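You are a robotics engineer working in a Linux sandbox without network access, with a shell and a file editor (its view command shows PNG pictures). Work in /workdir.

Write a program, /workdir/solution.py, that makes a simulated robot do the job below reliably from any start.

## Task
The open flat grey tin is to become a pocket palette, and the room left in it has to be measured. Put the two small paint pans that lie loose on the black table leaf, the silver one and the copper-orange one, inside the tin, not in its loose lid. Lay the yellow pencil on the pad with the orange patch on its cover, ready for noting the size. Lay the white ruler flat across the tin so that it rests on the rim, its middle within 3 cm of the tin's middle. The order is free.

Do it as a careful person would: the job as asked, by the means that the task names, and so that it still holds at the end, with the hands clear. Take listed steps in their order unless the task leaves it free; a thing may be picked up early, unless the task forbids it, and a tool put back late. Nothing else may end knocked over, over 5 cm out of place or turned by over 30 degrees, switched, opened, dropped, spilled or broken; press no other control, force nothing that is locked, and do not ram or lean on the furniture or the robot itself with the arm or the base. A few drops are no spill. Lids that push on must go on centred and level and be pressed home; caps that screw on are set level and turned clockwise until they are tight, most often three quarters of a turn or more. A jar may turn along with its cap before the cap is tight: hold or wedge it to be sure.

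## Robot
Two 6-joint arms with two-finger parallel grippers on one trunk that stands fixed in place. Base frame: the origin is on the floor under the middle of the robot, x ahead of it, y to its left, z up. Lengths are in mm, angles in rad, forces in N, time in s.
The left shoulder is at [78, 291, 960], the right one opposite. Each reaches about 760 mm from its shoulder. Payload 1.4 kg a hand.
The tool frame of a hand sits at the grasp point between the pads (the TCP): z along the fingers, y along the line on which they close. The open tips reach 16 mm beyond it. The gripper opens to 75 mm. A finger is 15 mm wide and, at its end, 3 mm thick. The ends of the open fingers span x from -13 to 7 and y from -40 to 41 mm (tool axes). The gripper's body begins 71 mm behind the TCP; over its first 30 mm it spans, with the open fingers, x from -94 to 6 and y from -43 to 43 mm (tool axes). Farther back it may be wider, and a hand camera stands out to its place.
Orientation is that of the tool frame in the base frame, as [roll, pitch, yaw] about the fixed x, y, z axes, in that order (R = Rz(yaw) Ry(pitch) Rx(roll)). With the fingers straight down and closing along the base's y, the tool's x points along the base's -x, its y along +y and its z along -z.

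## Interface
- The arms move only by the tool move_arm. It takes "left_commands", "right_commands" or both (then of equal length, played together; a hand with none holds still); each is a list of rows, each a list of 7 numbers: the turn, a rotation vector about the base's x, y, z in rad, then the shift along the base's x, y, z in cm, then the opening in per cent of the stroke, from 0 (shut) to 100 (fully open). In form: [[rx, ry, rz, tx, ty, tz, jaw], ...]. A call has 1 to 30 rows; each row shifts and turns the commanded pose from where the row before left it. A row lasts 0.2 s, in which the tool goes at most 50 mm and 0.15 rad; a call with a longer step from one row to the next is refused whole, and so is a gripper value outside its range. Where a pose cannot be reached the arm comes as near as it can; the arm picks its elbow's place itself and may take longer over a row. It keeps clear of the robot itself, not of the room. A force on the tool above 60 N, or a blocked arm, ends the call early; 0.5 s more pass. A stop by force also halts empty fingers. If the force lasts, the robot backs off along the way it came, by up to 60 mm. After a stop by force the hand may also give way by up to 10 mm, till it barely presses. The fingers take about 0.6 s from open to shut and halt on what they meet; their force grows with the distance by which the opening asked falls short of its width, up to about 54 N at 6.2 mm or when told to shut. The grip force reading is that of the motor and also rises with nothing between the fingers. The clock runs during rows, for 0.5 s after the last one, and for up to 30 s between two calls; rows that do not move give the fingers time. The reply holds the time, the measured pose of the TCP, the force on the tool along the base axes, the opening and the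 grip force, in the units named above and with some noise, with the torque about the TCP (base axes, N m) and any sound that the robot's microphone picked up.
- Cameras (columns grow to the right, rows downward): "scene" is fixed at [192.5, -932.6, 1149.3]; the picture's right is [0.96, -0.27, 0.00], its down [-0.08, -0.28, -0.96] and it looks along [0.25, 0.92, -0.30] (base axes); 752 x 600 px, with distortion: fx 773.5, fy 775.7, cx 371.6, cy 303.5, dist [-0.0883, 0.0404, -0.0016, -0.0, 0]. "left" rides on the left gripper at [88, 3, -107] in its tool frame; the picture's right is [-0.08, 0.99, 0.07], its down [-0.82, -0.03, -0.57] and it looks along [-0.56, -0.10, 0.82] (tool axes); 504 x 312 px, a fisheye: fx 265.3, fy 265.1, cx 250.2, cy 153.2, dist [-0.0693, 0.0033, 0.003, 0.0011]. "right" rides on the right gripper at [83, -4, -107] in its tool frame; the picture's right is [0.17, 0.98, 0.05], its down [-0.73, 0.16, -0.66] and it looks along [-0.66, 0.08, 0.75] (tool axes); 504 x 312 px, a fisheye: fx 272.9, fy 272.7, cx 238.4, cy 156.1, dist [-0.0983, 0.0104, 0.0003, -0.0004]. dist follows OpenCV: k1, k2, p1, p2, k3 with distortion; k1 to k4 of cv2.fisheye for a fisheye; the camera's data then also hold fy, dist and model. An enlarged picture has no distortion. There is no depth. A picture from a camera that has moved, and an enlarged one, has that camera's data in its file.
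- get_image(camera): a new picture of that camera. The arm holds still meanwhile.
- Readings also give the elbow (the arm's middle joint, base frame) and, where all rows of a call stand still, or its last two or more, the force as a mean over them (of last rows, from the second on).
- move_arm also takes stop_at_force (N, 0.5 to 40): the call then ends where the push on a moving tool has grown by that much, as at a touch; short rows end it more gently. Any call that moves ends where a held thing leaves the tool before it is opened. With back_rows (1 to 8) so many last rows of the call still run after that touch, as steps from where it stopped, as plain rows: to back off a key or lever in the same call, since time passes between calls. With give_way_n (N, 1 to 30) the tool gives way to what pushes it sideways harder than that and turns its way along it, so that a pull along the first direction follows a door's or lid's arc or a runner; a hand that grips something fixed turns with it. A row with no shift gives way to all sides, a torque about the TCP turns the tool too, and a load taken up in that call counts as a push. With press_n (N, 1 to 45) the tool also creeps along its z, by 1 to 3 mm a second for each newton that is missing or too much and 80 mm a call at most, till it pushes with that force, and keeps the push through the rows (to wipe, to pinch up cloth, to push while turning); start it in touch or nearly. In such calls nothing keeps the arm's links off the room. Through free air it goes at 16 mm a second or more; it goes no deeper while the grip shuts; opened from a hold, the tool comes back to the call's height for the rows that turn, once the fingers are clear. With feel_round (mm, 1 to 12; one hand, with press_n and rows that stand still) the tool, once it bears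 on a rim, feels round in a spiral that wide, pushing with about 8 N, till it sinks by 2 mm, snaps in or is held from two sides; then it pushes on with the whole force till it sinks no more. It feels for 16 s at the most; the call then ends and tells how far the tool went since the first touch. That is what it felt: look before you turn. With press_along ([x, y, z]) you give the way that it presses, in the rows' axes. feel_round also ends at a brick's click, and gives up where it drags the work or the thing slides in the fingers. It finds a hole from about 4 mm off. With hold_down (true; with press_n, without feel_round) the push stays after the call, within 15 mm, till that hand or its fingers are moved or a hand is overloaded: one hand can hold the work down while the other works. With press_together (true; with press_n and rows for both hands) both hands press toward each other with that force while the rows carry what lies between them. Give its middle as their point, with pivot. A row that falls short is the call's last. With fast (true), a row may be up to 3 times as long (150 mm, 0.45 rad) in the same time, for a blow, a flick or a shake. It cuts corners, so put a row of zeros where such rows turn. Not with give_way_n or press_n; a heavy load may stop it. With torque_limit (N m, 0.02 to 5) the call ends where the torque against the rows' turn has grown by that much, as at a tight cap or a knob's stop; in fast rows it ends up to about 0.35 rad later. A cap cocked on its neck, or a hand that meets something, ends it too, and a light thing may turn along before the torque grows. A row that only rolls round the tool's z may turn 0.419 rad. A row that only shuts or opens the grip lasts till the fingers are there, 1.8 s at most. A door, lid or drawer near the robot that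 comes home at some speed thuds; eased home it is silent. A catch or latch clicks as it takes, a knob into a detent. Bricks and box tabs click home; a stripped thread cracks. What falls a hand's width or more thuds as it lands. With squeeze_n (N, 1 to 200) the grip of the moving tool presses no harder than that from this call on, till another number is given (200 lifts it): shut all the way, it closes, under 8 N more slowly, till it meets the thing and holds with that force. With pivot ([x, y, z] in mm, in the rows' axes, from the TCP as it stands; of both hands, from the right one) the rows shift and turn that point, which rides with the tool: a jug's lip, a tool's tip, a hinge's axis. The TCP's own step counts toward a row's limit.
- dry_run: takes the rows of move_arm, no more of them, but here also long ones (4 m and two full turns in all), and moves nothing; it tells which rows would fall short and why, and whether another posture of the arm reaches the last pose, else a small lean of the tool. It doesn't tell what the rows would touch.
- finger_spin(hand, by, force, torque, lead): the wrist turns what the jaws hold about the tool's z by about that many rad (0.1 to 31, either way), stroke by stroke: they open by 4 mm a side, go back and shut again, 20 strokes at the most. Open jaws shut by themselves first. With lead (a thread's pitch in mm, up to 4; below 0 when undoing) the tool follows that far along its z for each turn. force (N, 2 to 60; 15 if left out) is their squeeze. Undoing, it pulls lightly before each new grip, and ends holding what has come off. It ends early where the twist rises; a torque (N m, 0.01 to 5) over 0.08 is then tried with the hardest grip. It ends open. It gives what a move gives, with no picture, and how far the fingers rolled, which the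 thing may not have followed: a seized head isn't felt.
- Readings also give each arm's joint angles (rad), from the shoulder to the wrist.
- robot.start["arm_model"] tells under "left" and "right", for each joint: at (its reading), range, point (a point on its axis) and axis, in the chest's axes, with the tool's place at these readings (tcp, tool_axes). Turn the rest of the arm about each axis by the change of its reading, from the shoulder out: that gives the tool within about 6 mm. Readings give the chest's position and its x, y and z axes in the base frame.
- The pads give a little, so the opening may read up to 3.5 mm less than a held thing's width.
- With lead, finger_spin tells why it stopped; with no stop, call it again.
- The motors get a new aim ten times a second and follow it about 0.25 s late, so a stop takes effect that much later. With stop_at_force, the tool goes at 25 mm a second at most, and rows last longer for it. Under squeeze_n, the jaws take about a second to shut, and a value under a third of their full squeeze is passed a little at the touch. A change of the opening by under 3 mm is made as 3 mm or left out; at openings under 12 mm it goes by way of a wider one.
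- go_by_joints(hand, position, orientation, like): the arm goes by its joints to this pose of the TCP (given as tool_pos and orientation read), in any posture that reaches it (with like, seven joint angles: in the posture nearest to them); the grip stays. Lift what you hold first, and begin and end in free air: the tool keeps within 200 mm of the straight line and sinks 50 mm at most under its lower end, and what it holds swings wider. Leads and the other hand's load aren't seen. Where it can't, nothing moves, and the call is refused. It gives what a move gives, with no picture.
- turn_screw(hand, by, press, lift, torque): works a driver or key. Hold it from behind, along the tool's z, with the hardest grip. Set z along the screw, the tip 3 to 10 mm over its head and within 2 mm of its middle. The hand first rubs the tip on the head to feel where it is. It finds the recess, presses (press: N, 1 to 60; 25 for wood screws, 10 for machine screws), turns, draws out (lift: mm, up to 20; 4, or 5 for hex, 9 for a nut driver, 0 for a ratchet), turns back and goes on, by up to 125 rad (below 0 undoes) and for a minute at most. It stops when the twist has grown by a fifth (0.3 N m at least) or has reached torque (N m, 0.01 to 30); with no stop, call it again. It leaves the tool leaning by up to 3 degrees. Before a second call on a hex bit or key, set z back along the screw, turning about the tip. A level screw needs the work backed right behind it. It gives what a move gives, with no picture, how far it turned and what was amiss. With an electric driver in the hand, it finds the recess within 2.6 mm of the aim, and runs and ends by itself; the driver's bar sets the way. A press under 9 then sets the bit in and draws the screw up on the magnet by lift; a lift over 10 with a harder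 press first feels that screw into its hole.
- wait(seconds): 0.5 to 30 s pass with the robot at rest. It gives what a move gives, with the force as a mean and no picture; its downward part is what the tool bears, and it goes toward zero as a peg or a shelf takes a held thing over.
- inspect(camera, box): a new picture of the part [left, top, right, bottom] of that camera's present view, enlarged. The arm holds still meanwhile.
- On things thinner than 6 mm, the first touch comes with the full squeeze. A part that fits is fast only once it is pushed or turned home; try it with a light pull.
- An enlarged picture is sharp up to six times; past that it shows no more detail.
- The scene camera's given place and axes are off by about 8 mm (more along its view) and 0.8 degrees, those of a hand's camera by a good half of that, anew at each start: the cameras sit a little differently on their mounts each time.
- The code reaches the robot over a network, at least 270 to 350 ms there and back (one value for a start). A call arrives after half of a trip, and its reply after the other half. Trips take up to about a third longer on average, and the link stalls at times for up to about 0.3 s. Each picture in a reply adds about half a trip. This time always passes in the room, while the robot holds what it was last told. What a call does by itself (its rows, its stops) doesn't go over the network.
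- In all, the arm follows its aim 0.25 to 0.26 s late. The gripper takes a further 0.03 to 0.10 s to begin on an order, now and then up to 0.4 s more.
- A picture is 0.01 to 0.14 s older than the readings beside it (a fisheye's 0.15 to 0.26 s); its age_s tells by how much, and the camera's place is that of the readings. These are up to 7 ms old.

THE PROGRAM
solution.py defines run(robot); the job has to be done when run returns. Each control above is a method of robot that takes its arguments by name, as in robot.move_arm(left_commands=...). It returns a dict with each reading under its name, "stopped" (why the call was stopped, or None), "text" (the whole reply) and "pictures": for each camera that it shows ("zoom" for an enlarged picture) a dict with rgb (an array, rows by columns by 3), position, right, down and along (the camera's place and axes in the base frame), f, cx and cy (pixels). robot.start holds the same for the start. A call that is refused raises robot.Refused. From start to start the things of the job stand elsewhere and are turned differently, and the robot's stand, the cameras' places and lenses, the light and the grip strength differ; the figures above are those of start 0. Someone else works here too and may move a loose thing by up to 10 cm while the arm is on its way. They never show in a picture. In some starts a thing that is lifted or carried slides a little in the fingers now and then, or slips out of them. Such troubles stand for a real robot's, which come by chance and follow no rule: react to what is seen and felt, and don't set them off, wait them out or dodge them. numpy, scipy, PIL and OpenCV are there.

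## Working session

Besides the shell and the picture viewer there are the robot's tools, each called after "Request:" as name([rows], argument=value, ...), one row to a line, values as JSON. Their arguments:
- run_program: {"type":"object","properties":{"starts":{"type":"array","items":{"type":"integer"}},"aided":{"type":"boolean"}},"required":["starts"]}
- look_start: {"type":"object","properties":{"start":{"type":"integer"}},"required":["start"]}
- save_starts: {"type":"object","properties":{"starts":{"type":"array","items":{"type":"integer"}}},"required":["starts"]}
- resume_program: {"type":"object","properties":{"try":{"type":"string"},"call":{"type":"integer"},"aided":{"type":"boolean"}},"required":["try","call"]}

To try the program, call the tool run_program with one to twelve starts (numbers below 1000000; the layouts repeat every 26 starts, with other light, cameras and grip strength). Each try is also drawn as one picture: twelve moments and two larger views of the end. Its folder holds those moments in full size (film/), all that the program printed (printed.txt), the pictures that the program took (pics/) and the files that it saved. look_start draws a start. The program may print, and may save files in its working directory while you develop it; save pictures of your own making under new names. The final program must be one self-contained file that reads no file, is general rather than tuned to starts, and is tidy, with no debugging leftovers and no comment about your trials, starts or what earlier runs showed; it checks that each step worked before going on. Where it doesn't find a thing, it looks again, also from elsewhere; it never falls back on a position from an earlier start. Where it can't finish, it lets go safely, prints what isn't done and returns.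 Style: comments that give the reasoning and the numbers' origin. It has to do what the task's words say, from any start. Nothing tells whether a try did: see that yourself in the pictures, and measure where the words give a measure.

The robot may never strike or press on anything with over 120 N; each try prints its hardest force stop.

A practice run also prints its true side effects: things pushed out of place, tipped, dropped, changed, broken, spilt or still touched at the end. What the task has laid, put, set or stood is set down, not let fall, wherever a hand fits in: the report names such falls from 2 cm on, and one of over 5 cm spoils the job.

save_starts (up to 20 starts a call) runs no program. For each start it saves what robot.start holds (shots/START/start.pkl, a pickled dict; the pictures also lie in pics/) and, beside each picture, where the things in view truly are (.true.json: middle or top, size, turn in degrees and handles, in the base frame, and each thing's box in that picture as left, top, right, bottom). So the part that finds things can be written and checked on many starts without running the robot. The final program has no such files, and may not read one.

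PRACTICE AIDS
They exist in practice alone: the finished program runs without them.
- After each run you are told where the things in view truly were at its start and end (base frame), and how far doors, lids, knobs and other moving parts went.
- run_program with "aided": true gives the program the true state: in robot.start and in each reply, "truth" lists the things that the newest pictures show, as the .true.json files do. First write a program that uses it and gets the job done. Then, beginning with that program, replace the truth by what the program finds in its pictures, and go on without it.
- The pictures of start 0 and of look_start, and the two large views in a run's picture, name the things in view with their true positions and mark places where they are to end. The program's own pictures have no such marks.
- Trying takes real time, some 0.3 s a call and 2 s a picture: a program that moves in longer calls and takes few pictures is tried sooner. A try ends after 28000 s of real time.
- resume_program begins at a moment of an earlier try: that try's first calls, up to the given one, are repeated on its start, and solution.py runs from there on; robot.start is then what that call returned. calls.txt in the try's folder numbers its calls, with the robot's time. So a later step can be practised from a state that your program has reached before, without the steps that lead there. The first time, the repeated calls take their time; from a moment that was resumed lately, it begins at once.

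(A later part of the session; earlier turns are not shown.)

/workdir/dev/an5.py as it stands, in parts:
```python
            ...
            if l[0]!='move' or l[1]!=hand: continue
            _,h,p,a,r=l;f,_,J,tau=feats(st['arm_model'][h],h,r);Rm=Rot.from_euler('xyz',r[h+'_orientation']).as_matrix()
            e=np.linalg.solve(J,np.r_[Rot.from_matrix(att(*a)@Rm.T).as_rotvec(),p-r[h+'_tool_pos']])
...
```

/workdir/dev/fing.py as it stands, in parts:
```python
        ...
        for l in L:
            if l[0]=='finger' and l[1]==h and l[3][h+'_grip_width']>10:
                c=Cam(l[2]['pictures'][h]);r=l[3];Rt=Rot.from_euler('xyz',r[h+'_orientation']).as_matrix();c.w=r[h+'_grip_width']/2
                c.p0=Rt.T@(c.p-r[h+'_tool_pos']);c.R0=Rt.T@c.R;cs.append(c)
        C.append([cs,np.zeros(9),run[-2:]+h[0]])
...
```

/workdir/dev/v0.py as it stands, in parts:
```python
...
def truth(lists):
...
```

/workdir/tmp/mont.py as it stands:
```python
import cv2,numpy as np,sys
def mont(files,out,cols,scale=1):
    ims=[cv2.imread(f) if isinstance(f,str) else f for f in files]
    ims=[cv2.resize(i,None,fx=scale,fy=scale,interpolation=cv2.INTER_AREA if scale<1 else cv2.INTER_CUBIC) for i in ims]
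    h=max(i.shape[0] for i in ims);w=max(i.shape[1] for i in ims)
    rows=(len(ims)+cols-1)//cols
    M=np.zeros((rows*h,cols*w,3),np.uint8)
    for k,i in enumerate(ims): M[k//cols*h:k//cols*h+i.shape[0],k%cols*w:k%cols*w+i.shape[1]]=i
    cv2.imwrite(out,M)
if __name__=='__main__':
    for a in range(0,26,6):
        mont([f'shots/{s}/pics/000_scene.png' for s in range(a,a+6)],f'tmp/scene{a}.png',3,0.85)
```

View /workdir/tmp/h.png

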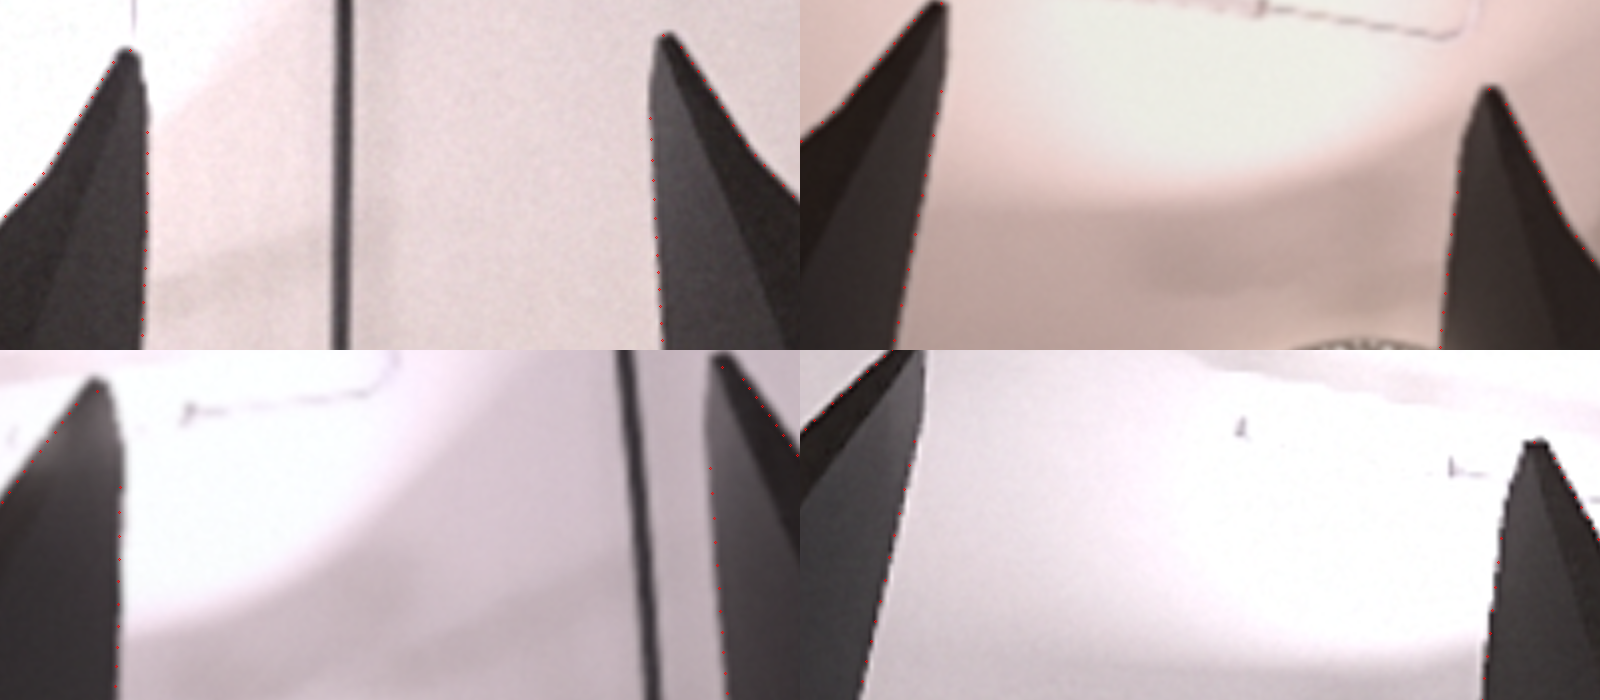

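```bash
cd /workdir; mkdir -p src; cat > src/a_geom.py <<'E'
"""Fill a pocket palette: two pans into the tin, the pencil onto the pad, the ruler across the tin.

The arms' readings are degrees off, while the ruler is 3 mm thick and the tin leaves the fingers
few millimetres of room. So all pictures go into one least-squares map that holds the things'
places, the table's height and the errors of both arms and all cameras. Moves are planned in that
map and turned into readings through it; the last millimetres of height are felt.

Lengths are in mm and angles in rad. A frame is a 4 x 4 matrix. A thing's pose is x, y, the
heading of its long side, and its length and width as multiples of the nominal ones.
"""
import itertools
from collections import namedtuple

import cv2
import numpy as np
from scipy.spatial.transform import Rotation

DEG = np.pi / 180


# ---------------------------------------------------------------- geometry

def frame(axes, place):
    axes, place = np.asarray(axes, float), np.asarray(place, float)
    out = np.zeros(np.broadcast_shapes(axes.shape[:-2], place.shape[:-1]) + (4, 4))
    out[..., :3, :3], out[..., :3, 3], out[..., 3, 3] = axes, place, 1
    return out


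def shift(x=0.0, y=0.0, z=0.0):
    return frame(np.eye(3), np.stack(np.broadcast_arrays(x, y, z), -1))


def spin(axis, angle):
    i, j = {"x": (1, 2), "y": (2, 0), "z": (0, 1)}[axis]
    out = shift(np.zeros(np.shape(angle)))
    out[..., i, i] = out[..., j, j] = np.cos(angle)
    out[..., j, i], out[..., i, j] = np.sin(angle), -np.sin(angle)
    return out


def twist(six):
    """The frame of a rotation vector followed by a shift."""
    return frame(Rotation.from_rotvec(six[..., :3]).as_matrix(), six[..., 3:6])


def carry(frames, points):
    """Points (n x 3) given in each of the frames, in the frames' parent."""
    return np.asarray(points, float) @ np.swapaxes(frames[..., :3, :3], -1, -2) + frames[..., None, :3, 3]


def turn_between(first, second):
    """The rotation vector, in base axes, that takes the first frame to the second."""
    return Rotation.from_matrix(second[..., :3, :3] @ np.swapaxes(first[..., :3, :3], -1, -2)).as_rotvec()


def wrap(angle, period=2 * np.pi):
    return (angle + period / 2) % period - period / 2


def unit(vectors):
    return vectors / np.maximum(np.linalg.norm(vectors, axis=-1, keepdims=True), 1e-9)


def grid(*axes):
    """All combinations of the given values, one to a row."""
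    return np.stack(np.meshgrid(*axes, indexing="ij"), -1).reshape(-1, len(axes)).astype(float)


def tool_frame(stance):
    """A stance is the TCP's x, y, z, then heading, roll and pitch from fingers straight down.

    Pitch swings the fingertips ahead and keeps both level; roll lifts one above the other.
    """
    x, y, z, heading, roll, pitch = np.moveaxis(np.asarray(stance, float), -1, 0)
    return shift(x, y, z) @ spin("z", heading) @ spin("x", roll) @ spin("y", np.pi - pitch)


def stance_of(tool):
    heading, roll, pitch = Rotation.from_matrix((tool @ spin("y", np.pi))[:3, :3]).as_euler("ZXY")
    return np.r_[tool[:3, 3], heading, roll, -pitch]


def robust_fit(residual, start, mean, sigma, scale):
    """Gauss-Newton with a Gaussian prior; residuals far beyond scale lose their say.

    Returns the estimate and its information matrix.
    """
    value, sigma = np.array(start, float), np.asarray(sigma, float)
    for _ in range(3):
        miss = residual(value)
        slope = np.array([residual(value + step) - miss for step in np.diag(sigma * 1e-3)]).T / (sigma * 1e-3)
        weighted = slope.T / (scale ** 2 + miss ** 2)
        information = weighted @ slope + np.diag(sigma ** -2.0)
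        value -= np.linalg.solve(information, weighted @ miss + (value - mean) / sigma ** 2)
    return value, information


class Unknown:
    """Numbers that the map estimates, with what is known of them beforehand."""

    def __init__(self, sigma, mean=0.0):
        self.information = np.diag(np.asarray(sigma, float) ** -2.0)
        self.mean = np.zeros(len(sigma)) + mean
        self.value = self.mean.copy()


# ---------------------------------------------------------------- the arms

STROKE = 75.0
# A finger in tool axes, measured on its outline in the hand cameras. Its back is flat at x = 6.5.
# Each row: z, x of its front edge, y of its inner and outer face beyond half the opening.
FINGER_BACK = 6.5
FINGER = np.array([[16, -2.9, 0.0, 2.65], [8, -12.5, 0.35, 4.0], [0, -20.7, 0.7, 5.5],
                   [-8, -27.2, 1.05, 6.7], [-16, -33.7, 1.4, 9.4], [-32, -46.8, 2.1, 16.0],
                   [-58, -75.0, 3.0, 28.0]])


def finger_corners(opening, rows=FINGER, sides=(1, -1)):
    return np.array([[x, side * (opening / 2 + y), z] for side in sides for z, front, inner, outer in rows
                     for x in (FINGER_BACK, front) for y in (inner, outer)])


class Arm:
    """Closed-form kinematics: a turntable, three parallel joints, a side swing and a roll.

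    Its errors are 6 joint offsets, 6 sags that grow with a joint's load, 2 link lengths and the
    6 of its foot's seat. With all of them zero, the model gives the readings.
    """

    def __init__(self, name, start):
        self.name, self.side = name, 1 if name == "left" else -1
        model = start["arm_model"][name]
        chest = frame(np.transpose(start["chest axes"]), start["chest position"])
        live = np.any(model["axis"], axis=1)
        point = carry(chest, np.array(model["point"])[live])
        axis = unit(np.array(model["axis"])[live] @ chest[:3, :3].T)
        tool = chest @ frame(np.transpose(model["tool_axes"]), model["tcp"])
        wrist = point[4] + axis[4] * ((point[3] - point[4]) @ axis[4])
        self.foot = np.r_[point[0, :2], point[1, 2]]
        self.links = np.linalg.norm(np.diff([self.foot, *point[1:4], wrist], axis=0), axis=1)
        self.hand = (tool[:3, 3] - wrist) @ tool[:3, :3]
        # The joints' ranges, restated in this model's zeros and senses.
        angles = self.angles(tool, np.zeros(20))
        across = spin("z", angles[0])[:3, 1]
        own = [[0, 0, 1], across, across, across, np.cross(across, tool[:3, 2]), tool[:3, 2]]
        room = (np.array(model["range"]) - np.array(model["at"])[:, None])[live]
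        self.limits = np.sort(angles[:, None] + np.sign(np.sum(axis * own, 1))[:, None] * room)
        # Sized so that together they make the stated millimetres and 2 to 6 degrees at the hand.
        self.errors = Unknown(np.r_[np.array([1, 2, 2, 2, 1.2, 1.6, 0.15, 0.3, 0.2, 0.7, 0.7, 0.15]) * DEG,
                                    3.5, 3.5, [0.55 * DEG] * 3, [4.5] * 3])
        self.read(start)

    def read(self, reply):
        axes = Rotation.from_euler("xyz", reply[self.name + "_orientation"]).as_matrix()
        self.reading = frame(axes, reply[self.name + "_tool_pos"])
        self.joints = self.angles(self.reading, np.zeros(20))
        self.opening = reply[self.name + "_grip_width"]

    @staticmethod
    def _joint_errors(joints, errors):
        turn, upper, bend, tip, swing, roll = np.moveaxis(joints, -1, 0)
        fore = np.sin(upper + bend)
        load = np.stack([turn, np.sin(upper) + fore - 1.5, fore - 1, np.sin(upper + bend + tip), swing, roll], -1)
        return errors[..., :6] + errors[..., 6:12] * load

    def tool(self, joints, errors):
        """The tool frame at these joint readings."""
        turn, upper, bend, tip, swing, roll = np.moveaxis(joints + self._joint_errors(joints, errors), -1, 0)
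        return (shift(*self.foot) @ twist(errors[..., 14:]) @ spin("z", turn) @ shift(x=self.links[0])
                @ spin("y", upper) @ shift(z=self.links[1] + errors[..., 12])
                @ spin("y", bend) @ shift(z=self.links[2] + errors[..., 13])
                @ spin("y", tip) @ shift(z=self.links[3]) @ spin("x", swing) @ spin("z", roll) @ shift(*self.hand))

    def angles(self, tool, errors):
        """The joint readings for this tool frame; out of reach, the elbow comes out straight."""
        local = np.linalg.inv(shift(*self.foot) @ twist(errors[14:])) @ tool @ shift(*-self.hand)
        turn = np.arctan2(local[..., 1, 3], local[..., 0, 3])
        local = spin("z", -turn) @ local
        total = np.arctan2(local[..., 0, 2], local[..., 2, 2]) % (2 * np.pi)
        swing = -np.arcsin(np.clip(local[..., 1, 2], -1, 1))
        roll = np.arctan2(local[..., 1, 0], local[..., 1, 1])
        out = local[..., 0, 3] - self.links[0] - self.links[3] * np.sin(total)
        up = local[..., 2, 3] - self.links[3] * np.cos(total)
        a, b = self.links[1:3] + errors[12:14]
        bend = np.arccos(np.clip((out ** 2 + up ** 2 - a * a - b * b) / (2 * a * b), -1, 1))
        upper = np.arctan2(out, up) - np.arctan2(b * np.sin(bend), a + b * np.cos(bend))
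        true = np.stack([turn, upper, bend, total - upper - bend, swing, roll], -1)
        return true - self._joint_errors(true - errors[:6], errors)

    def true_tool(self):
        return self.tool(self.joints, self.errors.value)

    def stance(self):
        return stance_of(self.true_tool())

    def reading_for(self, stance):
        return self.tool(self.angles(tool_frame(stance), self.errors.value), np.zeros(20))

    def slack(self, stance):
        """The angle by which the tightest joint stays within its range; below 0 is out of reach.

        The elbow keeps 0.3 rad of bend, true and as read: that costs only 6 mm of reach.
        """
        joints = self.angles(tool_frame(stance), self.errors.value)
        ranges = np.minimum(joints - self.limits[:, 0], self.limits[:, 1] - joints).min(-1) - 0.05
        return np.minimum(ranges, joints[..., 2] + min(self.errors.value[2], 0) - 0.3)

    def within_reach(self, stance):
        """The stance, drawn toward the shoulder and pitched ahead no more than it takes to reach it."""
        inward = unit(self.foot[:2] - stance[:2])
        trials = grid(np.arange(0, 300, 4), np.arange(0, 25, 4) * DEG)
        trials = trials[np.argsort(trials @ [1, 400], kind="stable")]
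        stances = stance + trials @ [[*inward, 0, 0, 0, 0], [0, 0, 0, 0, 0, 1]]
        return stances[np.argmax(np.minimum(self.slack(stances), 0))]


E
cat > src/b_vision.py <<'E'
# ---------------------------------------------------------------- pictures

# What the arms can work on: the leaf ahead of the robot, out to a ruler's half beyond their reach.
WORK_X, WORK_Y = (180, 960), (-600, 600)


def sample(image, pixels, outside=0.0):
    pixels = np.asarray(pixels, np.float32)
    rows = pixels.reshape(-1, pixels.shape[-2], 2)
    values = cv2.remap(image, rows[..., 0], rows[..., 1], cv2.INTER_LINEAR, borderValue=outside)
    return values.reshape(pixels.shape[:-1] + image.shape[2:])


def camera_frame(data):
    axes = Rotation.from_matrix(np.transpose([data["right"], data["down"], data["along"]]))
    return frame(axes.as_matrix(), data["position"])


class Camera:
    """A lens on its mount. The mount's error turns about the TCP, or for the scene about the lens."""

    def __init__(self, data, arm=None):
        self.arm, self.fisheye = arm, data.get("model") == "fisheye"
        self.focal = np.array([data["f"], data.get("fy", data["f"])])
        self.centre = np.array([data["cx"], data["cy"]])
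        self.dist = np.asarray(data.get("dist", np.zeros(5)), float)
        self.mount = np.linalg.inv(arm.reading) @ camera_frame(data) if arm else camera_frame(data)
        self.error = Unknown([0.45 * DEG] * 3 + [4.5] * 3 if arm else [0.8 * DEG] * 3 + [8, 8, 14])

    def pixels(self, points):
        """Where points in the camera's axes appear."""
        k = self.dist
        if self.fisheye:
            off_axis = np.arctan2(np.hypot(points[..., 0], points[..., 1]), points[..., 2]).clip(0, 1.5)
            radius = off_axis * np.polyval([*k[3::-1], 1], off_axis ** 2)
            return unit(points[..., :2]) * radius[..., None] * self.focal + self.centre
        x, y = np.moveaxis(points[..., :2] / np.maximum(points[..., 2:], 1e-3), -1, 0).clip(-1.5, 1.5)
        r2 = x * x + y * y
        radial = np.polyval([k[4], k[1], k[0], 1], np.minimum(r2, 1))
        bent = [x * radial + 2 * k[2] * x * y + k[3] * (r2 + 2 * x * x),
                y * radial + 2 * k[3] * x * y + k[2] * (r2 + 2 * y * y)]
        return np.stack(bent, -1) * self.focal + self.centre

    def rays(self, pixels):
        """The inverse of pixels, by fixed-point steps: the distortion is mild."""
        guess = (pixels - self.centre) / self.focal
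        for _ in range(8):
            radius = np.linalg.norm(guess, axis=1, keepdims=True)
            if self.fisheye:
                rays = np.hstack([unit(guess) * np.sin(radius), np.cos(radius)])
            else:
                rays = np.hstack([guess, np.ones_like(radius)])
            guess = guess + (pixels - self.pixels(rays)) / self.focal
        return rays


class Picture:
    """One picture, with the arm's posture at the time and a small pose error of its own."""

    def __init__(self, camera, rgb):
        self.camera, self.rgb = camera, np.asarray(rgb, np.float32)
        self.joints, self.opening = (camera.arm.joints, camera.arm.opening) if camera.arm else (None, None)
        # Play in the joints: what the arm's model cannot foretell.
        self.play = Unknown(np.array([0.1 * DEG] * 3 + [0.8] * 3) * (1 if camera.arm else 0.05))
        self.unknowns = [self.play, camera.error] + ([camera.arm.errors] if camera.arm else [])
        self.locate()

    def _frame(self, values):
        play, error, camera = twist(values[..., :6]), twist(values[..., 6:12]), self.camera
        if camera.arm:
            return camera.arm.tool(self.joints, values[..., 12:]) @ play @ error @ camera.mount
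        return camera.mount @ play @ error

    def locate(self):
        self.frame = self._frame(np.concatenate([u.value for u in self.unknowns]))
        self.eye = self.frame[:3, 3]

    def sensitivity(self):
        """The camera's turn and shift (6 rows) for a unit of each of its unknowns."""
        values = np.concatenate([u.value for u in self.unknowns])
        moved = self._frame(values + 1e-5 * np.eye(len(values)))
        return np.hstack([turn_between(self.frame, moved), moved[:, :3, 3] - self.eye]).T * 1e5

    def project(self, points):
        return self.camera.pixels((points - self.eye) @ self.frame[:3, :3])

    def on_plane(self, pixels, z):
        rays = self.camera.rays(pixels) @ self.frame[:3, :3].T
        return (self.eye + rays * ((z - self.eye[2]) / np.minimum(rays[:, 2:], -1e-3)))[:, :2]

    def prepare(self, table_z, arms):
        """Mask out the robot and make the channels in which things are looked for."""
        self.clear = np.ones(self.rgb.shape[:2], np.float32)
        self.clear[cv2.dilate(self.rgb.max(2), np.ones((5, 5))) < 4] = 0    # beyond the fisheye's circle
        for arm in arms:
            for corners in self._robot_parts(arm):
                self.hide(corners)
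        self.clear = cv2.erode(self.clear, np.ones((5, 5)), borderValue=0)
        # The leaf is neutral black and fills most of the work area: it tells exposure and colour cast.
        spots = self.project(grid(np.arange(300, 800, 8), np.arange(-450, 450, 8), [table_z]))
        colours = sample(cv2.blur(self.rgb, (3, 3)), spots)[sample(self.clear, spots) > 0.99]
        colours = colours[np.argsort(colours.sum(1))][len(colours) // 10:len(colours) // 2]
        leaf = colours.mean(0) + 1 if len(colours) else np.full(3, 30.0)
        self.black = leaf.mean()
        self.colour = self.rgb * (self.black / leaf).clip(0.75, 1.3).astype(np.float32)
        red, green, blue = np.moveaxis(self.colour, -1, 0)
        # Leaning on the weakest colour sets the white ruler off from the wooden floor.
        self.channels = {"light": (self.colour.mean(2) + self.colour.min(2)) / 2,
                         "yellow": np.maximum(np.minimum(red, green) - blue - 0.7 * abs(red - green), 0)}

    def _robot_parts(self, arm):
        """Convex pieces that cover the gripper and, seen from outside, the wrist above it."""
        own = arm is self.camera.arm
        tool = self.frame @ np.linalg.inv(twist(self.camera.error.value) @ self.camera.mount) if own else arm.true_tool()
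        parts = [finger_corners(arm.opening, rows, [side]) for side in (1, -1) for rows in (FINGER[:4], FINGER[3:])]
        parts.append(grid([8, -94], [-70, 70], [-56, -100]))
        if not own:
            parts += [grid([0, -110], [-60, 60], [-100, -280]), grid([0, 115], [-25, 25], [-90, -135])]
        return [carry(tool, part) for part in parts]

    def hide(self, corners):
        """Mask a convex body. Its edges are drawn in steps, as a fisheye bends them."""
        steps = np.linspace(0, 1, 5)[:, None, None, None]
        points = (corners[:, None] * steps + corners * (1 - steps)).reshape(-1, 3)
        points = points[unit(points - self.eye) @ self.frame[:3, 2] > 0.2]
        if len(points):
            cv2.fillConvexPoly(self.clear, cv2.convexHull(self.project(points).round().astype(np.int32)), 0)


def find_steps(image, pixels, normals, search):
    """Along each normal, the steepest fall within search pixels: its place and the values either side."""
    offsets = np.arange(-search - 3, search + 3.1, 0.5)
    profile = sample(image, pixels[:, None] + normals[:, None] * offsets[:, None])
    fall = profile[:, 3:-7] - profile[:, 7:-3]
    row, best = np.arange(len(pixels)), fall[:, 1:-1].argmax(1) + 1
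    before, peak, after = fall[row, best - 1], fall[row, best], fall[row, best + 1]
    fine = (0.25 * (before - after) / np.minimum(before - 2 * peak + after, -1e-3)).clip(-0.5, 0.5)
    inside = np.maximum(profile[row, best], profile[row, best + 2])
    # Grain and the leaf's mottling make falls of under 8 grey levels.
    sharp = (peak >= np.maximum(before, after)) & (peak > 8)
    return pixels + normals * (offsets[best + 5] + fine)[:, None], sharp, inside, profile[row, best + 10]


def seat_camera(camera, pictures):
    """Find how a hand's camera sits against its fingers, seen dark before a light background."""
    def outline(opening):
        z = np.arange(13.0, -30, -2)
        front, inner, outer = (np.interp(-z, -FINGER[:, 0], FINGER[:, i]) for i in (1, 2, 3))
        half = opening / 2
        points = np.vstack([np.c_[front, half + inner, z], np.c_[FINGER_BACK + 0 * z, half + outer, z],
                            [[FINGER_BACK, half + 1.1, 16]] * 5])
        outward = np.array([[0, -1, 0]] * len(z) + [[0, 1, 0]] * len(z) + [[1, 0, 1]] * 5)
        return np.vstack([points, points * [1, -1, 1]]), np.vstack([outward, outward * [1, -1, 1]])

    def project(error, points):
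        return camera.pixels(carry(np.linalg.inv(twist(error) @ camera.mount), points))

    greys = [picture.rgb.mean(2) for picture in pictures]
    outlines = [outline(picture.opening) for picture in pictures]
    # First all shifts out to four times the mount's stated error, by the contrast across the outline.
    trials = grid([0], [0], [0], *[np.arange(-18, 19, 1.5)] * 3)
    contrast = 0
    for grey, (points, outward) in zip(greys, outlines):
        soft = cv2.GaussianBlur(np.log(grey + 20), (0, 0), 1)
        beyond, within = (sample(soft, project(trials, points + way * outward)) for way in (1.2, -1.2))
        contrast += (beyond - within).mean(1)
    value = np.r_[trials[contrast.argmax()], 0]    # the seventh number: pixels that glare eats of the outline
    for search in (4, 2, 2):
        found = []
        for grey, (points, outward) in zip(greys, outlines):
            pixels = project(value, points)
            normals = unit(project(value, points + outward) - pixels)
            edges, sharp, _, _ = find_steps(-grey, pixels, normals, search)
            found.append(np.hstack([points, edges, normals])[sharp])
        points, edges, normals = np.split(np.vstack(found), [3, 5], axis=1)
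        if len(points) < 0.7 * sum(len(o[0]) for o in outlines):
            return False
        value, information = robust_fit(lambda v: np.sum((project(v, points) - edges) * normals, 1) - v[6],
                                        value, 0, [0.45 * DEG] * 3 + [4.5] * 3 + [0.5], search / 4)
    # Neighbouring points err alike, so the fit is trusted with three times its own spread in the shift.
    spread = np.diag([1, 1, 1, 3, 3, 3])
    camera.error.mean, camera.error.value = value[:6], value[:6].copy()
    camera.error.information = np.linalg.inv(spread @ np.linalg.inv(information)[:6, :6] @ spread)
    return True


# ---------------------------------------------------------------- the things

# Nominal sizes; length and width are fitted anew. Against the leaf a near side shows down to `hem`:
# the pad's sides are dark and the tin's foot lies in shadow. `corner` is left out of the outline,
# `spread` is the share by which the length may vary. The pencil is taken as its yellow part.
Kind = namedtuple("Kind", "length width height hem corner spread channel")
KINDS = {
    "tin": Kind(122.5, 79.5, 17.5, 2.5, 10, 0.01, "light"),
    "lid": Kind(127, 84, 8, 4, 10, 0.02, "light"),
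    "silver pan": Kind(48, 26, 12, 0, 3, 0.01, "light"),
    "copper pan": Kind(48, 26, 12, 0, 3, 0.01, "light"),
    "ruler": Kind(300, 32, 2.8, 0.5, 3, 0.007, "light"),
    "pad": Kind(149, 106, 11.5, 11.2, 3, 0.01, "light"),
    "plain block": Kind(148, 105, 8, 7.5, 3, 0.01, "light"),
    "pencil": Kind(135, 7.5, 7.5, 0, 3, 0.15, "yellow"),
}
PANS = ("silver pan", "copper pan")
NEEDED = PANS + ("tin", "ruler", "pad", "pencil")

# Points of a thing's outline (own axes), the pixels where they were found and the edge's normals there.
Trace = namedtuple("Trace", "picture name pose points edges normals support share")


def lay(points, pose, z):
    """A thing's own points in the base frame."""
    cos, sin = np.cos(pose[2]), np.sin(pose[2])
    return points * [pose[3], pose[4], 1] @ [[cos, sin, 0], [-sin, cos, 0], [0, 0, 1]] + [pose[0], pose[1], z]


def outline(name, eye):
    """Points on a thing's silhouette seen from eye, and the way out at each; all in its own axes."""
    kind = KINDS[name]
    a, b = kind.length / 2, kind.width / 2
    count = int(np.clip(kind.length / 6, 10, 26))
    sides = grid(np.linspace(kind.corner - a, a - kind.corner, count), [b, -b], [0])
    count = 2 if name == "pencil" else max(int(kind.width / 6), 7)
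    ends = grid([a, -a], np.linspace(kind.corner - b, b - kind.corner, count), [0])
    points = np.vstack([sides, ends])
    outward = np.vstack([np.sign(sides) * [0, 1, 0], np.sign(ends) * [1, 0, 0]])
    if name == "pencil":
        across = unit(np.array([0, eye[2], -eye[1]]))
        points = points * [1, 0, 0] + points[:, 1:2] * across + [0, 0, b]
        return points, outward * [1, 0, 0] + outward[:, 1:2] * across
    points[:, 2] = np.where(np.sum((eye - points) * outward, 1) > 0, kind.hem, kind.height)
    return points, outward


def fit_outline(picture, name, own_eye, to_base, start, sigma, searches, on_leaf=True):
    """Fit numbers that place a thing, by to_base(points, numbers), to its edges in one picture.

    support is the share of the outline in plain view that was found, share that of the whole.
    """
    image = picture.channels[KINDS[name].channel]
    points, outward = outline(name, own_eye)
    along = np.where(outward[:, :1] != 0, [0, 1, 0], [1, 0, 0])
    value = np.array(start, float)
    for search in searches:
        pixels, ahead, beyond = (picture.project(to_base(points + way, value)) for way in (0, along, outward))
        normals = unit((ahead - pixels)[:, ::-1] * [1, -1])
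        normals *= np.where(np.sum((beyond - pixels) * normals, 1, keepdims=True) < 0, -1, 1)
        edges, found, inside, outside = find_steps(image, pixels, normals, search)
        in_view = sample(picture.clear, pixels) > 0.99
        found &= in_view & (inside > (1.3 if on_leaf else 1.0) * outside + 8)
        if found.sum() < 8:
            return None

        def miss(numbers):
            return np.sum((picture.project(to_base(points, numbers)) - edges) * normals, 1)[found]

        value, _ = robust_fit(miss, value, start, sigma, max(search / 4, 0.5))
    found[found] = abs(miss(value)) < 1.5
    if on_leaf and name != "pencil":    # something light before or behind an edge hides it
        in_view &= found | (outside < 2.4 * picture.black)
    return Trace(picture, name, value, points[found], edges[found], normals[found],
                 found.sum() / max(in_view.sum(), 1), found.mean())


def trace(picture, name, pose, z, searches=(5, 3, 2), size_slack=0.005, on_leaf=True):
    """Fit the pose of a thing that lies flat at height z, beginning at pose."""
    eye = carry(spin("z", -pose[2]), [picture.eye - [pose[0], pose[1], z]])[0]
    return fit_outline(picture, name, eye, lambda points, numbers: lay(points, numbers, z), pose,
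                       [8, 8, 0.15, size_slack, size_slack], searches, on_leaf)


def appearance(picture, name, pose, z):
    """Of a thing's top: its orange and blue shares, its lightness over the leaf's, and how hollow it looks."""
    kind = KINDS[name]
    spots = grid(np.linspace(-0.44, 0.44, 15), np.linspace(-0.42, 0.42, 11), [1])
    pixels = picture.project(lay(spots * [kind.length, kind.width, kind.height], pose, z))
    red, green, blue = sample(picture.colour, pixels).T
    light = sample(picture.channels["light"], pixels)
    # An open tin is shaded along its walls; the lid's top is even.
    dim, bright = np.percentile(light, [15, 85])
    return (np.mean((red > 1.12 * green) & (red > 1.3 * blue)), np.mean(blue > 1.5 * red),
            bright / picture.black, 1 - dim / max(bright, 1))


def looks_right(picture, name, pose, z):
    if name == "pencil":
        return True
    orange, blue, lightness, hollow = appearance(picture, name, pose, z)
    if name == "copper pan":
        return orange > 0.35
    if name == "pad":
        return 0.1 < orange < 0.6
    if name in ("tin", "lid") and (hollow > 0.13) != (name == "tin"):
        return False
    return orange < 0.08 and blue < 0.15 and lightness > 2


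def box_in_blob(name, blob, eye, z):
    """The pose of a thing whose silhouette, cast on the table, is nearest to blob, and the misfit in mm.

    A convex outline's extent in each direction is linear in its middle, length and width, and the
    thing's height only adds a known smear away from the camera; so only the heading is searched.
    """
    kind = KINDS[name]
    angles = np.arange(0, 360, 7.5) * DEG
    ways = np.c_[np.cos(angles), np.sin(angles)]
    smear = ways @ (blob.mean(0) - eye[:2]) / (eye[2] - z)
    extent = (blob @ ways.T).max(0) - np.maximum(smear * kind.height, smear * kind.hem)
    middle = 2 * extent @ ways / len(ways)
    headings = np.arange(0, 180, 1.0) * DEG
    apart = angles - headings[:, None]
    swell = (eye[2] - z) / (eye[2] - z - (kind.height + kind.hem) / 2)
    shapes = np.stack([abs(np.cos(apart)) * kind.length, abs(np.sin(apart)) * kind.width], -1) * swell / 2
    sizes = np.linalg.pinv(shapes) @ (extent - ways @ middle)
    misfit = np.std(np.sum(shapes * sizes[:, None], 2) + ways @ middle - extent, 1)
    best = np.argmin(misfit + 1e3 * (sizes[:, 0] * kind.length < sizes[:, 1] * kind.width))
    return np.r_[middle, headings[best], sizes[best]], misfit[best]


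def blobs(picture, channel, z):
    """Whole, convex, light or yellow patches in the work area, cast on the table; at many thresholds,
    since exposure varies and things may touch in the picture."""
    image = cv2.GaussianBlur(picture.channels[channel], (0, 0), 0.6)
    levels = picture.black * 1.6 * 1.2 ** np.arange(11) if channel == "light" else (15, 25, 40, 60)
    for level in levels:
        for contour in cv2.findContours((image > level).astype(np.uint8), cv2.RETR_LIST, cv2.CHAIN_APPROX_NONE)[0]:
            pixels = contour[:, 0]
            if len(pixels) < 20 or picture.clear[pixels[:, 1], pixels[:, 0]].mean() < 0.9:
                continue
            blob = picture.on_plane(pixels, z).astype(np.float32)
            x, y = blob.mean(0)
            if WORK_X[0] < x < WORK_X[1] and WORK_Y[0] < y < WORK_Y[1] and np.ptp(blob, axis=0).max() < 420:
                if channel == "yellow" or cv2.contourArea(blob) > 0.75 * cv2.contourArea(cv2.convexHull(blob)):
                    yield blob


def detect(picture, z, names=tuple(KINDS), tolerance=0.08):
    """All things of these kinds that lie whole in the picture, their sizes right within tolerance."""
    found = []
    for channel in ("light", "yellow"):
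        wanted = [name for name in names if KINDS[name].channel == channel]
        for blob, name in itertools.product(blobs(picture, channel, z) if wanted else [], wanted):
            kind = KINDS[name]
            if not 0.6 < np.linalg.norm(np.ptp(blob, axis=0)) / (kind.length + kind.height) < 2.2:
                continue
            pose, misfit = box_in_blob(name, blob, picture.eye, z)
            # A blob is a pixel or two off, which matters for the small things.
            pixel = np.linalg.norm(picture.eye - [*pose[:2], z]) / picture.camera.focal[0]
            allowed = tolerance + kind.spread + pixel / np.array([kind.length, kind.width])
            if name == "pencil" and pose[4] < 3:
                pose[4] = 1
            if np.any(abs(pose[3:] - 1) > 2 * allowed) or misfit > 2 + 0.02 * kind.length:
                continue
            seen = trace(picture, name, pose, z, (3, 2, 2), tolerance / 2)
            if (seen and seen.support > 0.75 and seen.share > 0.55 and np.all(abs(seen.pose[3:] - 1) < allowed)
                    and looks_right(picture, name, seen.pose, z)):
                found.append(seen)
    distinct = []
    for seen in sorted(found, key=lambda t: -t.share * (t.pose[3] if t.name == "pencil" else 1)):
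        if all(other.name != seen.name or np.linalg.norm(other.pose[:2] - seen.pose[:2]) > 30 for other in distinct):
            distinct.append(seen)
    return distinct


E
cat > dev/common.py <<'E'
import sys,glob,pickle,json,types,time
sys.path.insert(0,'dev');sys.path.insert(0,'tmp')
import numpy as np,cv2
from mont import mont
from v0 import truth
def load():
    src=''.join(open(f).read() for f in sorted(glob.glob('src/[a-y]_*.py')));open('tmp/core.py','w').write(src)
    import core;return core
S=load()
NM={'grey flat tin':('tin',90),'grey flat tin lid':('lid',90),'hot pressed pocket pad':('pad',0),'metallic copper paint pan':('copper pan',90),'metallic silver paint pan':('silver pan',90),'pencil drawing block':('plain block',0),'white ruler':('ruler',0),'pencil':('pencil',0),'water glass':('glass',0),'sponge':('sponge',0),'eraser':('eraser',0)}
def tr(lists):
    T,z=truth(lists);return {NM[k][0]:v+[0,0,np.radians(NM[k][1])] for k,v in T.items() if k in NM},z
def layout(s):
    L=[json.load(open(f))['things'] for k in range(s%26,40,26) for f in glob.glob(f'shots/{k}/pics/*.true.json')]
    return tr(L)
E
cat > dev/t_det.py <<'E'
from common import *
st_={}
for run in sorted(glob.glob('runs/005_*')):
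    st,L=pickle.load(open(f'{run}/log.pkl','rb'))
    T,z=tr([st['truth']]+[l[2]['truth'] for l in L if l[0]!='move'])
    arms={h:S.Arm(h,st) for h in('left','right')};cams={c:S.Camera(st['pictures'][c],arms.get(c)) for c in st['pictures']}
    F={'left':[],'right':[]};cnt={k:0 for k in S.KINDS};bad=[];t0=time.time()
    for l in L:
        if l[0]=='move':continue
        for a in arms.values():a.read(l[3])
        p=S.Picture(cams[l[1]],l[2]['pictures'][l[1]]['rgb'])
        if l[0]=='finger':
            F[l[1]].append(p)
            if len(F[l[1]])==2: assert S.seat_camera(cams[l[1]],F[l[1]])
            continue
        p.prepare(780,arms.values())
        for t in S.detect(p,780,tolerance=.2):
            e=np.linalg.norm(t.pose[:2]-T[t.name][:2]) if t.name in T else -1
            st_.setdefault((t.name,e>90),[]).append([*S.appearance(p,t.name,t.pose,780),t.support,t.share,*t.pose[3:],e])
            if e>90: bad.append((l[1],t.name,t.pose[:2].round().tolist()))
            else: cnt[t.name]+=1
    print(run[-2:],list(cnt.values()),bad,round(time.time()-t0,1))
print(list(cnt),arms['left'].limits.T,arms['left'].links,arms['left'].hand)
for k,v in sorted(st_.items()): print(k,len(v),'\n',np.percentile(v,[0,50,100],axis=0))
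E
python3 dev/t_det.py
```

```text
52 [2, 2, 5, 4, 3, 3, 4, 6] [('scene', 'lid', [626.0, -63.0]), ('scene', 'plain block', [649.0, 153.0]), ('right', 'plain block', [457.0, 69.0]), ('right', 'tin', [570.0, 329.0]), ('left', 'plain block', [654.0, 134.0]), ('right', 'lid', [611.0, -71.0]), ('left', 'plain block', [476.0, 78.0]), ('left', 'lid', [617.0, -59.0]), ('left', 'tin', [620.0, 356.0]), ('left', 'tin', [614.0, -51.0]), ('right', 'lid', [610.0, -73.0])] 4.6
54 [1, 0, 5, 5, 1, 2, 1, 3] [('left', 'lid', [800.0, 40.0]), ('left', 'plain block', [641.0, 143.0])] 3.2
55 [3, 1, 6, 4, 4, 2, 2, 3] [('scene', 'plain block', [649.0, -8.0]), ('scene', 'plain block', [830.0, 171.0]), ('left', 'plain block', [667.0, 5.0]), ('right', 'lid', [800.0, -32.0]), ('right', 'plain block', [638.0, 27.0])] 4.0
57 [5, 2, 5, 5, 3, 4, 2, 4] [('scene', 'lid', [700.0, 13.0]), ('right', 'plain block', [540.0, 184.0]), ('left', 'plain block', [506.0, 163.0]), ('left', 'plain block', [514.0, 157.0]), ('right', 'plain block', [544.0, 186.0]), ('right', 'pencil', [762.0, -254.0])] 4.3
58 [4, 0, 6, 5, 2, 3, 2, 3] [('scene', 'plain block', [633.0, -3.0]), ('left', 'plain block', [701.0, 50.0]), ('right', 'lid', [754.0, -65.0]), ('left', 'pencil', [724.0, -405.0]), ('right', 'plain block', [616.0, 26.0])] 4.5
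62 [1, 0, 4, 5, 1, 3, 1, 3] [('scene', 'lid', [789.0, -13.0]), ('left', 'plain block', [679.0, 168.0]), ('right', 'silver pan', [830.0, -167.0]), ('left', 'lid', [641.0, -98.0])] 4.0
66 [2, 1, 4, 5, 2, 4, 1, 6] [('scene', 'plain block', [812.0, 164.0]), ('left', 'plain block', [683.0, 82.0]), ('right', 'silver pan', [807.0, -196.0]), ('right', 'plain block', [679.0, 92.0])] 4.2
68 [5, 0, 6, 5, 3, 4, 5, 4] [('scene', 'lid', [622.0, -107.0]), ('scene', 'pencil', [610.0, -329.0]), ('scene', 'plain block', [457.0, 8.0]), ('left', 'lid', [573.0, -106.0]), ('left', 'plain block', [430.0, 9.0]), ('right', 'tin', [603.0, 271.0]), ('right', 'lid', [608.0, -112.0]), ('left', 'lid', [554.0, -68.0]), ('left', 'plain block', [411.0, 33.0]), ('right', 'lid', [607.0, -123.0]), ('right', 'plain block', [460.0, 1.0]), ('right', 'pencil', [671.0, -375.0])] 5.5
72 [5, 1, 4, 3, 3, 3, 4, 6] [('scene', 'lid', [615.0, -153.0]), ('scene', 'plain block', [439.0, 22.0]), ('left', 'lid', [574.0, -107.0]), ('right', 'plain block', [445.0, 33.0]), ('right', 'lid', [606.0, -146.0]), ('left', 'lid', [589.0, -102.0]), ('right', 'plain block', [459.0, 54.0])] 5.5
73 [3, 1, 5, 6, 4, 3, 1, 3] [('scene', 'lid', [814.0, -16.0]), ('scene', 'plain block', [841.0, 213.0]), ('right', 'plain block', [647.0, 218.0]), ('left', 'plain block', [655.0, 201.0]), ('left', 'pencil', [667.0, -422.0]), ('right', 'tin', [600.0, 142.0]), ('right', 'plain block', [603.0, 148.0])] 4.6
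74 [5, 5, 5, 6, 5, 5, 3, 6] [('scene', 'plain block', [676.0, 158.0]), ('scene', 'pencil', [679.0, -248.0]), ('left', 'lid', [742.0, -568.0]), ('left', 'plain block', [739.0, -563.0]), ('right', 'plain block', [504.0, 171.0]), ('right', 'plain block', [643.0, 232.0]), ('left', 'lid', [670.0, -7.0]), ('left', 'plain block', [656.0, 210.0]), ('left', 'plain block', [522.0, 150.0]), ('right', 'lid', [662.0, 3.0]), ('left', 'plain block', [529.0, 133.0]), ('right', 'lid', [655.0, 6.0]), ('right', 'plain block', [636.0, 226.0]), ('right', 'plain block', [493.0, 183.0]), ('right', 'plain block', [778.0, -595.0]), ('right', 'pencil', [770.0, -227.0])] 5.7
75 [3, 0, 3, 5, 4, 4, 3, 5] [('scene', 'lid', [660.0, -8.0]), ('right', 'plain block', [497.0, 155.0]), ('left', 'lid', [631.0, -27.0]), ('left', 'plain block', [478.0, 109.0]), ('right', 'pencil', [810.0, -240.0])] 4.7
['tin', 'lid', 'silver pan', 'copper pan', 'ruler', 'pad', 'plain block', 'pencil'] [[-3.02 -1.54 -0.21 -1.3  -1.54 -2.06]
 [ 2.58  2.06  2.81  1.78  1.54  2.06]] [ 19.98 263.98 252.17  73.95] [ 43.9    0.03 166.29]
('copper pan', np.False_) 58 
 [[ 0.73  0.    2.08  0.08  0.88  0.74  0.84  0.78  0.42]
 [ 0.89  0.    3.58  0.29  1.    1.    1.01  1.   17.2 ]
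 [ 0.99  0.    6.26  0.42  1.    1.    1.15  1.21 79.09]]
('lid', np.False_) 13 
 [[ 0.    0.    2.9   0.03  0.97  0.69  0.91  0.85  7.46]
 [ 0.    0.    4.38  0.07  1.    1.    0.96  0.92 12.34]
 [ 0.    0.    4.84  0.13  1.    1.    1.    1.02 41.04]]
('lid', np.True_) 26 
 [[  0.     0.     4.61   0.01   0.87   0.74   0.84   0.89 196.33]
 [  0.     0.     7.38   0.04   1.     1.     1.1    1.15 219.28]
 [  0.01   0.     9.39   0.09   1.     1.     1.2    1.24 773.23]]
('pad', np.False_) 40 
 [[ 0.27  0.    4.44  0.3   0.9   0.78  0.87  0.91  3.56]
 [ 0.38  0.    6.86  0.38  1.    1.    1.    1.01 15.92]
 [ 0.44  0.    8.88  0.47  1.    1.    1.19  1.13 58.03]]
('pencil', np.False_) 52 
 [[ 0.    0.    1.87  0.17  0.8   0.75  0.64  0.65  2.22]
 [ 0.23  0.    3.68  0.57  1.    1.    0.98  0.99 15.93]
 [ 1.    0.    5.37  0.83  1.    1.    1.17  1.38 58.66]]
('pencil', np.True_) 8 
 [[  0.     0.     2.34   0.15   0.83   0.83   0.64   0.58  90.79]
 [  1.     0.     2.7    0.27   0.92   0.92   0.87   1.06 293.86]
 [  1.     0.     3.54   0.7    1.     0.96   1.27   1.2  377.01]]
('plain block', np.False_) 29 
 [[ 0.    0.    4.6   0.01  0.84  0.72  0.87  0.83  6.  ]
 [ 0.    0.    7.13  0.03  1.    1.    0.97  0.97 22.55]
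 [ 0.    0.    9.38  0.09  1.    1.    1.04  1.11 71.56]]
('plain block', np.True_) 43 
 [[  0.     0.     2.9    0.     0.76   0.59   0.8    0.78 152.23]
 [  0.     0.     4.21   0.38   0.9    0.88   0.86   0.84 222.11]
 [  0.04   0.     8.47   0.51   1.     0.98   1.07   1.04 588.19]]
('ruler', np.False_) 35 
 [[ 0.    0.    4.42  0.03  0.94  0.82  0.79  0.83  4.59]
 [ 0.    0.    6.64  0.1   1.    1.    0.97  0.97 23.94]
 [ 0.    0.    8.02  0.19  1.    1.    1.15  1.07 48.54]]
('silver pan', np.False_) 58 
 [[ 0.    0.    3.99  0.05  0.88  0.85  0.8   0.78  3.3 ]
 [ 0.    0.    5.08  0.08  1.    1.    0.99  0.99 19.77]
 [ 0.    0.    8.99  0.26  1.    1.    1.2   1.2  62.71]]
('silver pan', np.True_) 2 
 [[  0.     0.     6.6    0.12   0.88   0.79   0.98   0.89 449.17]
 [  0.     0.     7.03   0.31   0.89   0.82   1.1    1.02 460.14]
 [  0.     0.     7.45   0.5    0.9    0.85   1.21   1.16 471.11]]
('tin', np.False_) 39 
 [[ 0.    0.    3.28  0.29  0.8   0.71  0.78  0.78  5.37]
 [ 0.    0.    4.13  0.39  1.    0.98  0.96  0.98 19.71]
 [ 0.    0.    5.42  0.52  1.    1.    1.15  1.12 46.95]]
('tin', np.True_) 5 
 [[  0.     0.     2.08   0.15   0.88   0.7    0.77   0.82  93.63]
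 [  0.     0.     3.2    0.24   0.98   0.88   0.84   0.85 266.13]
 [  0.     0.     8.46   0.48   1.     1.     0.93   1.2  311.12]]
```

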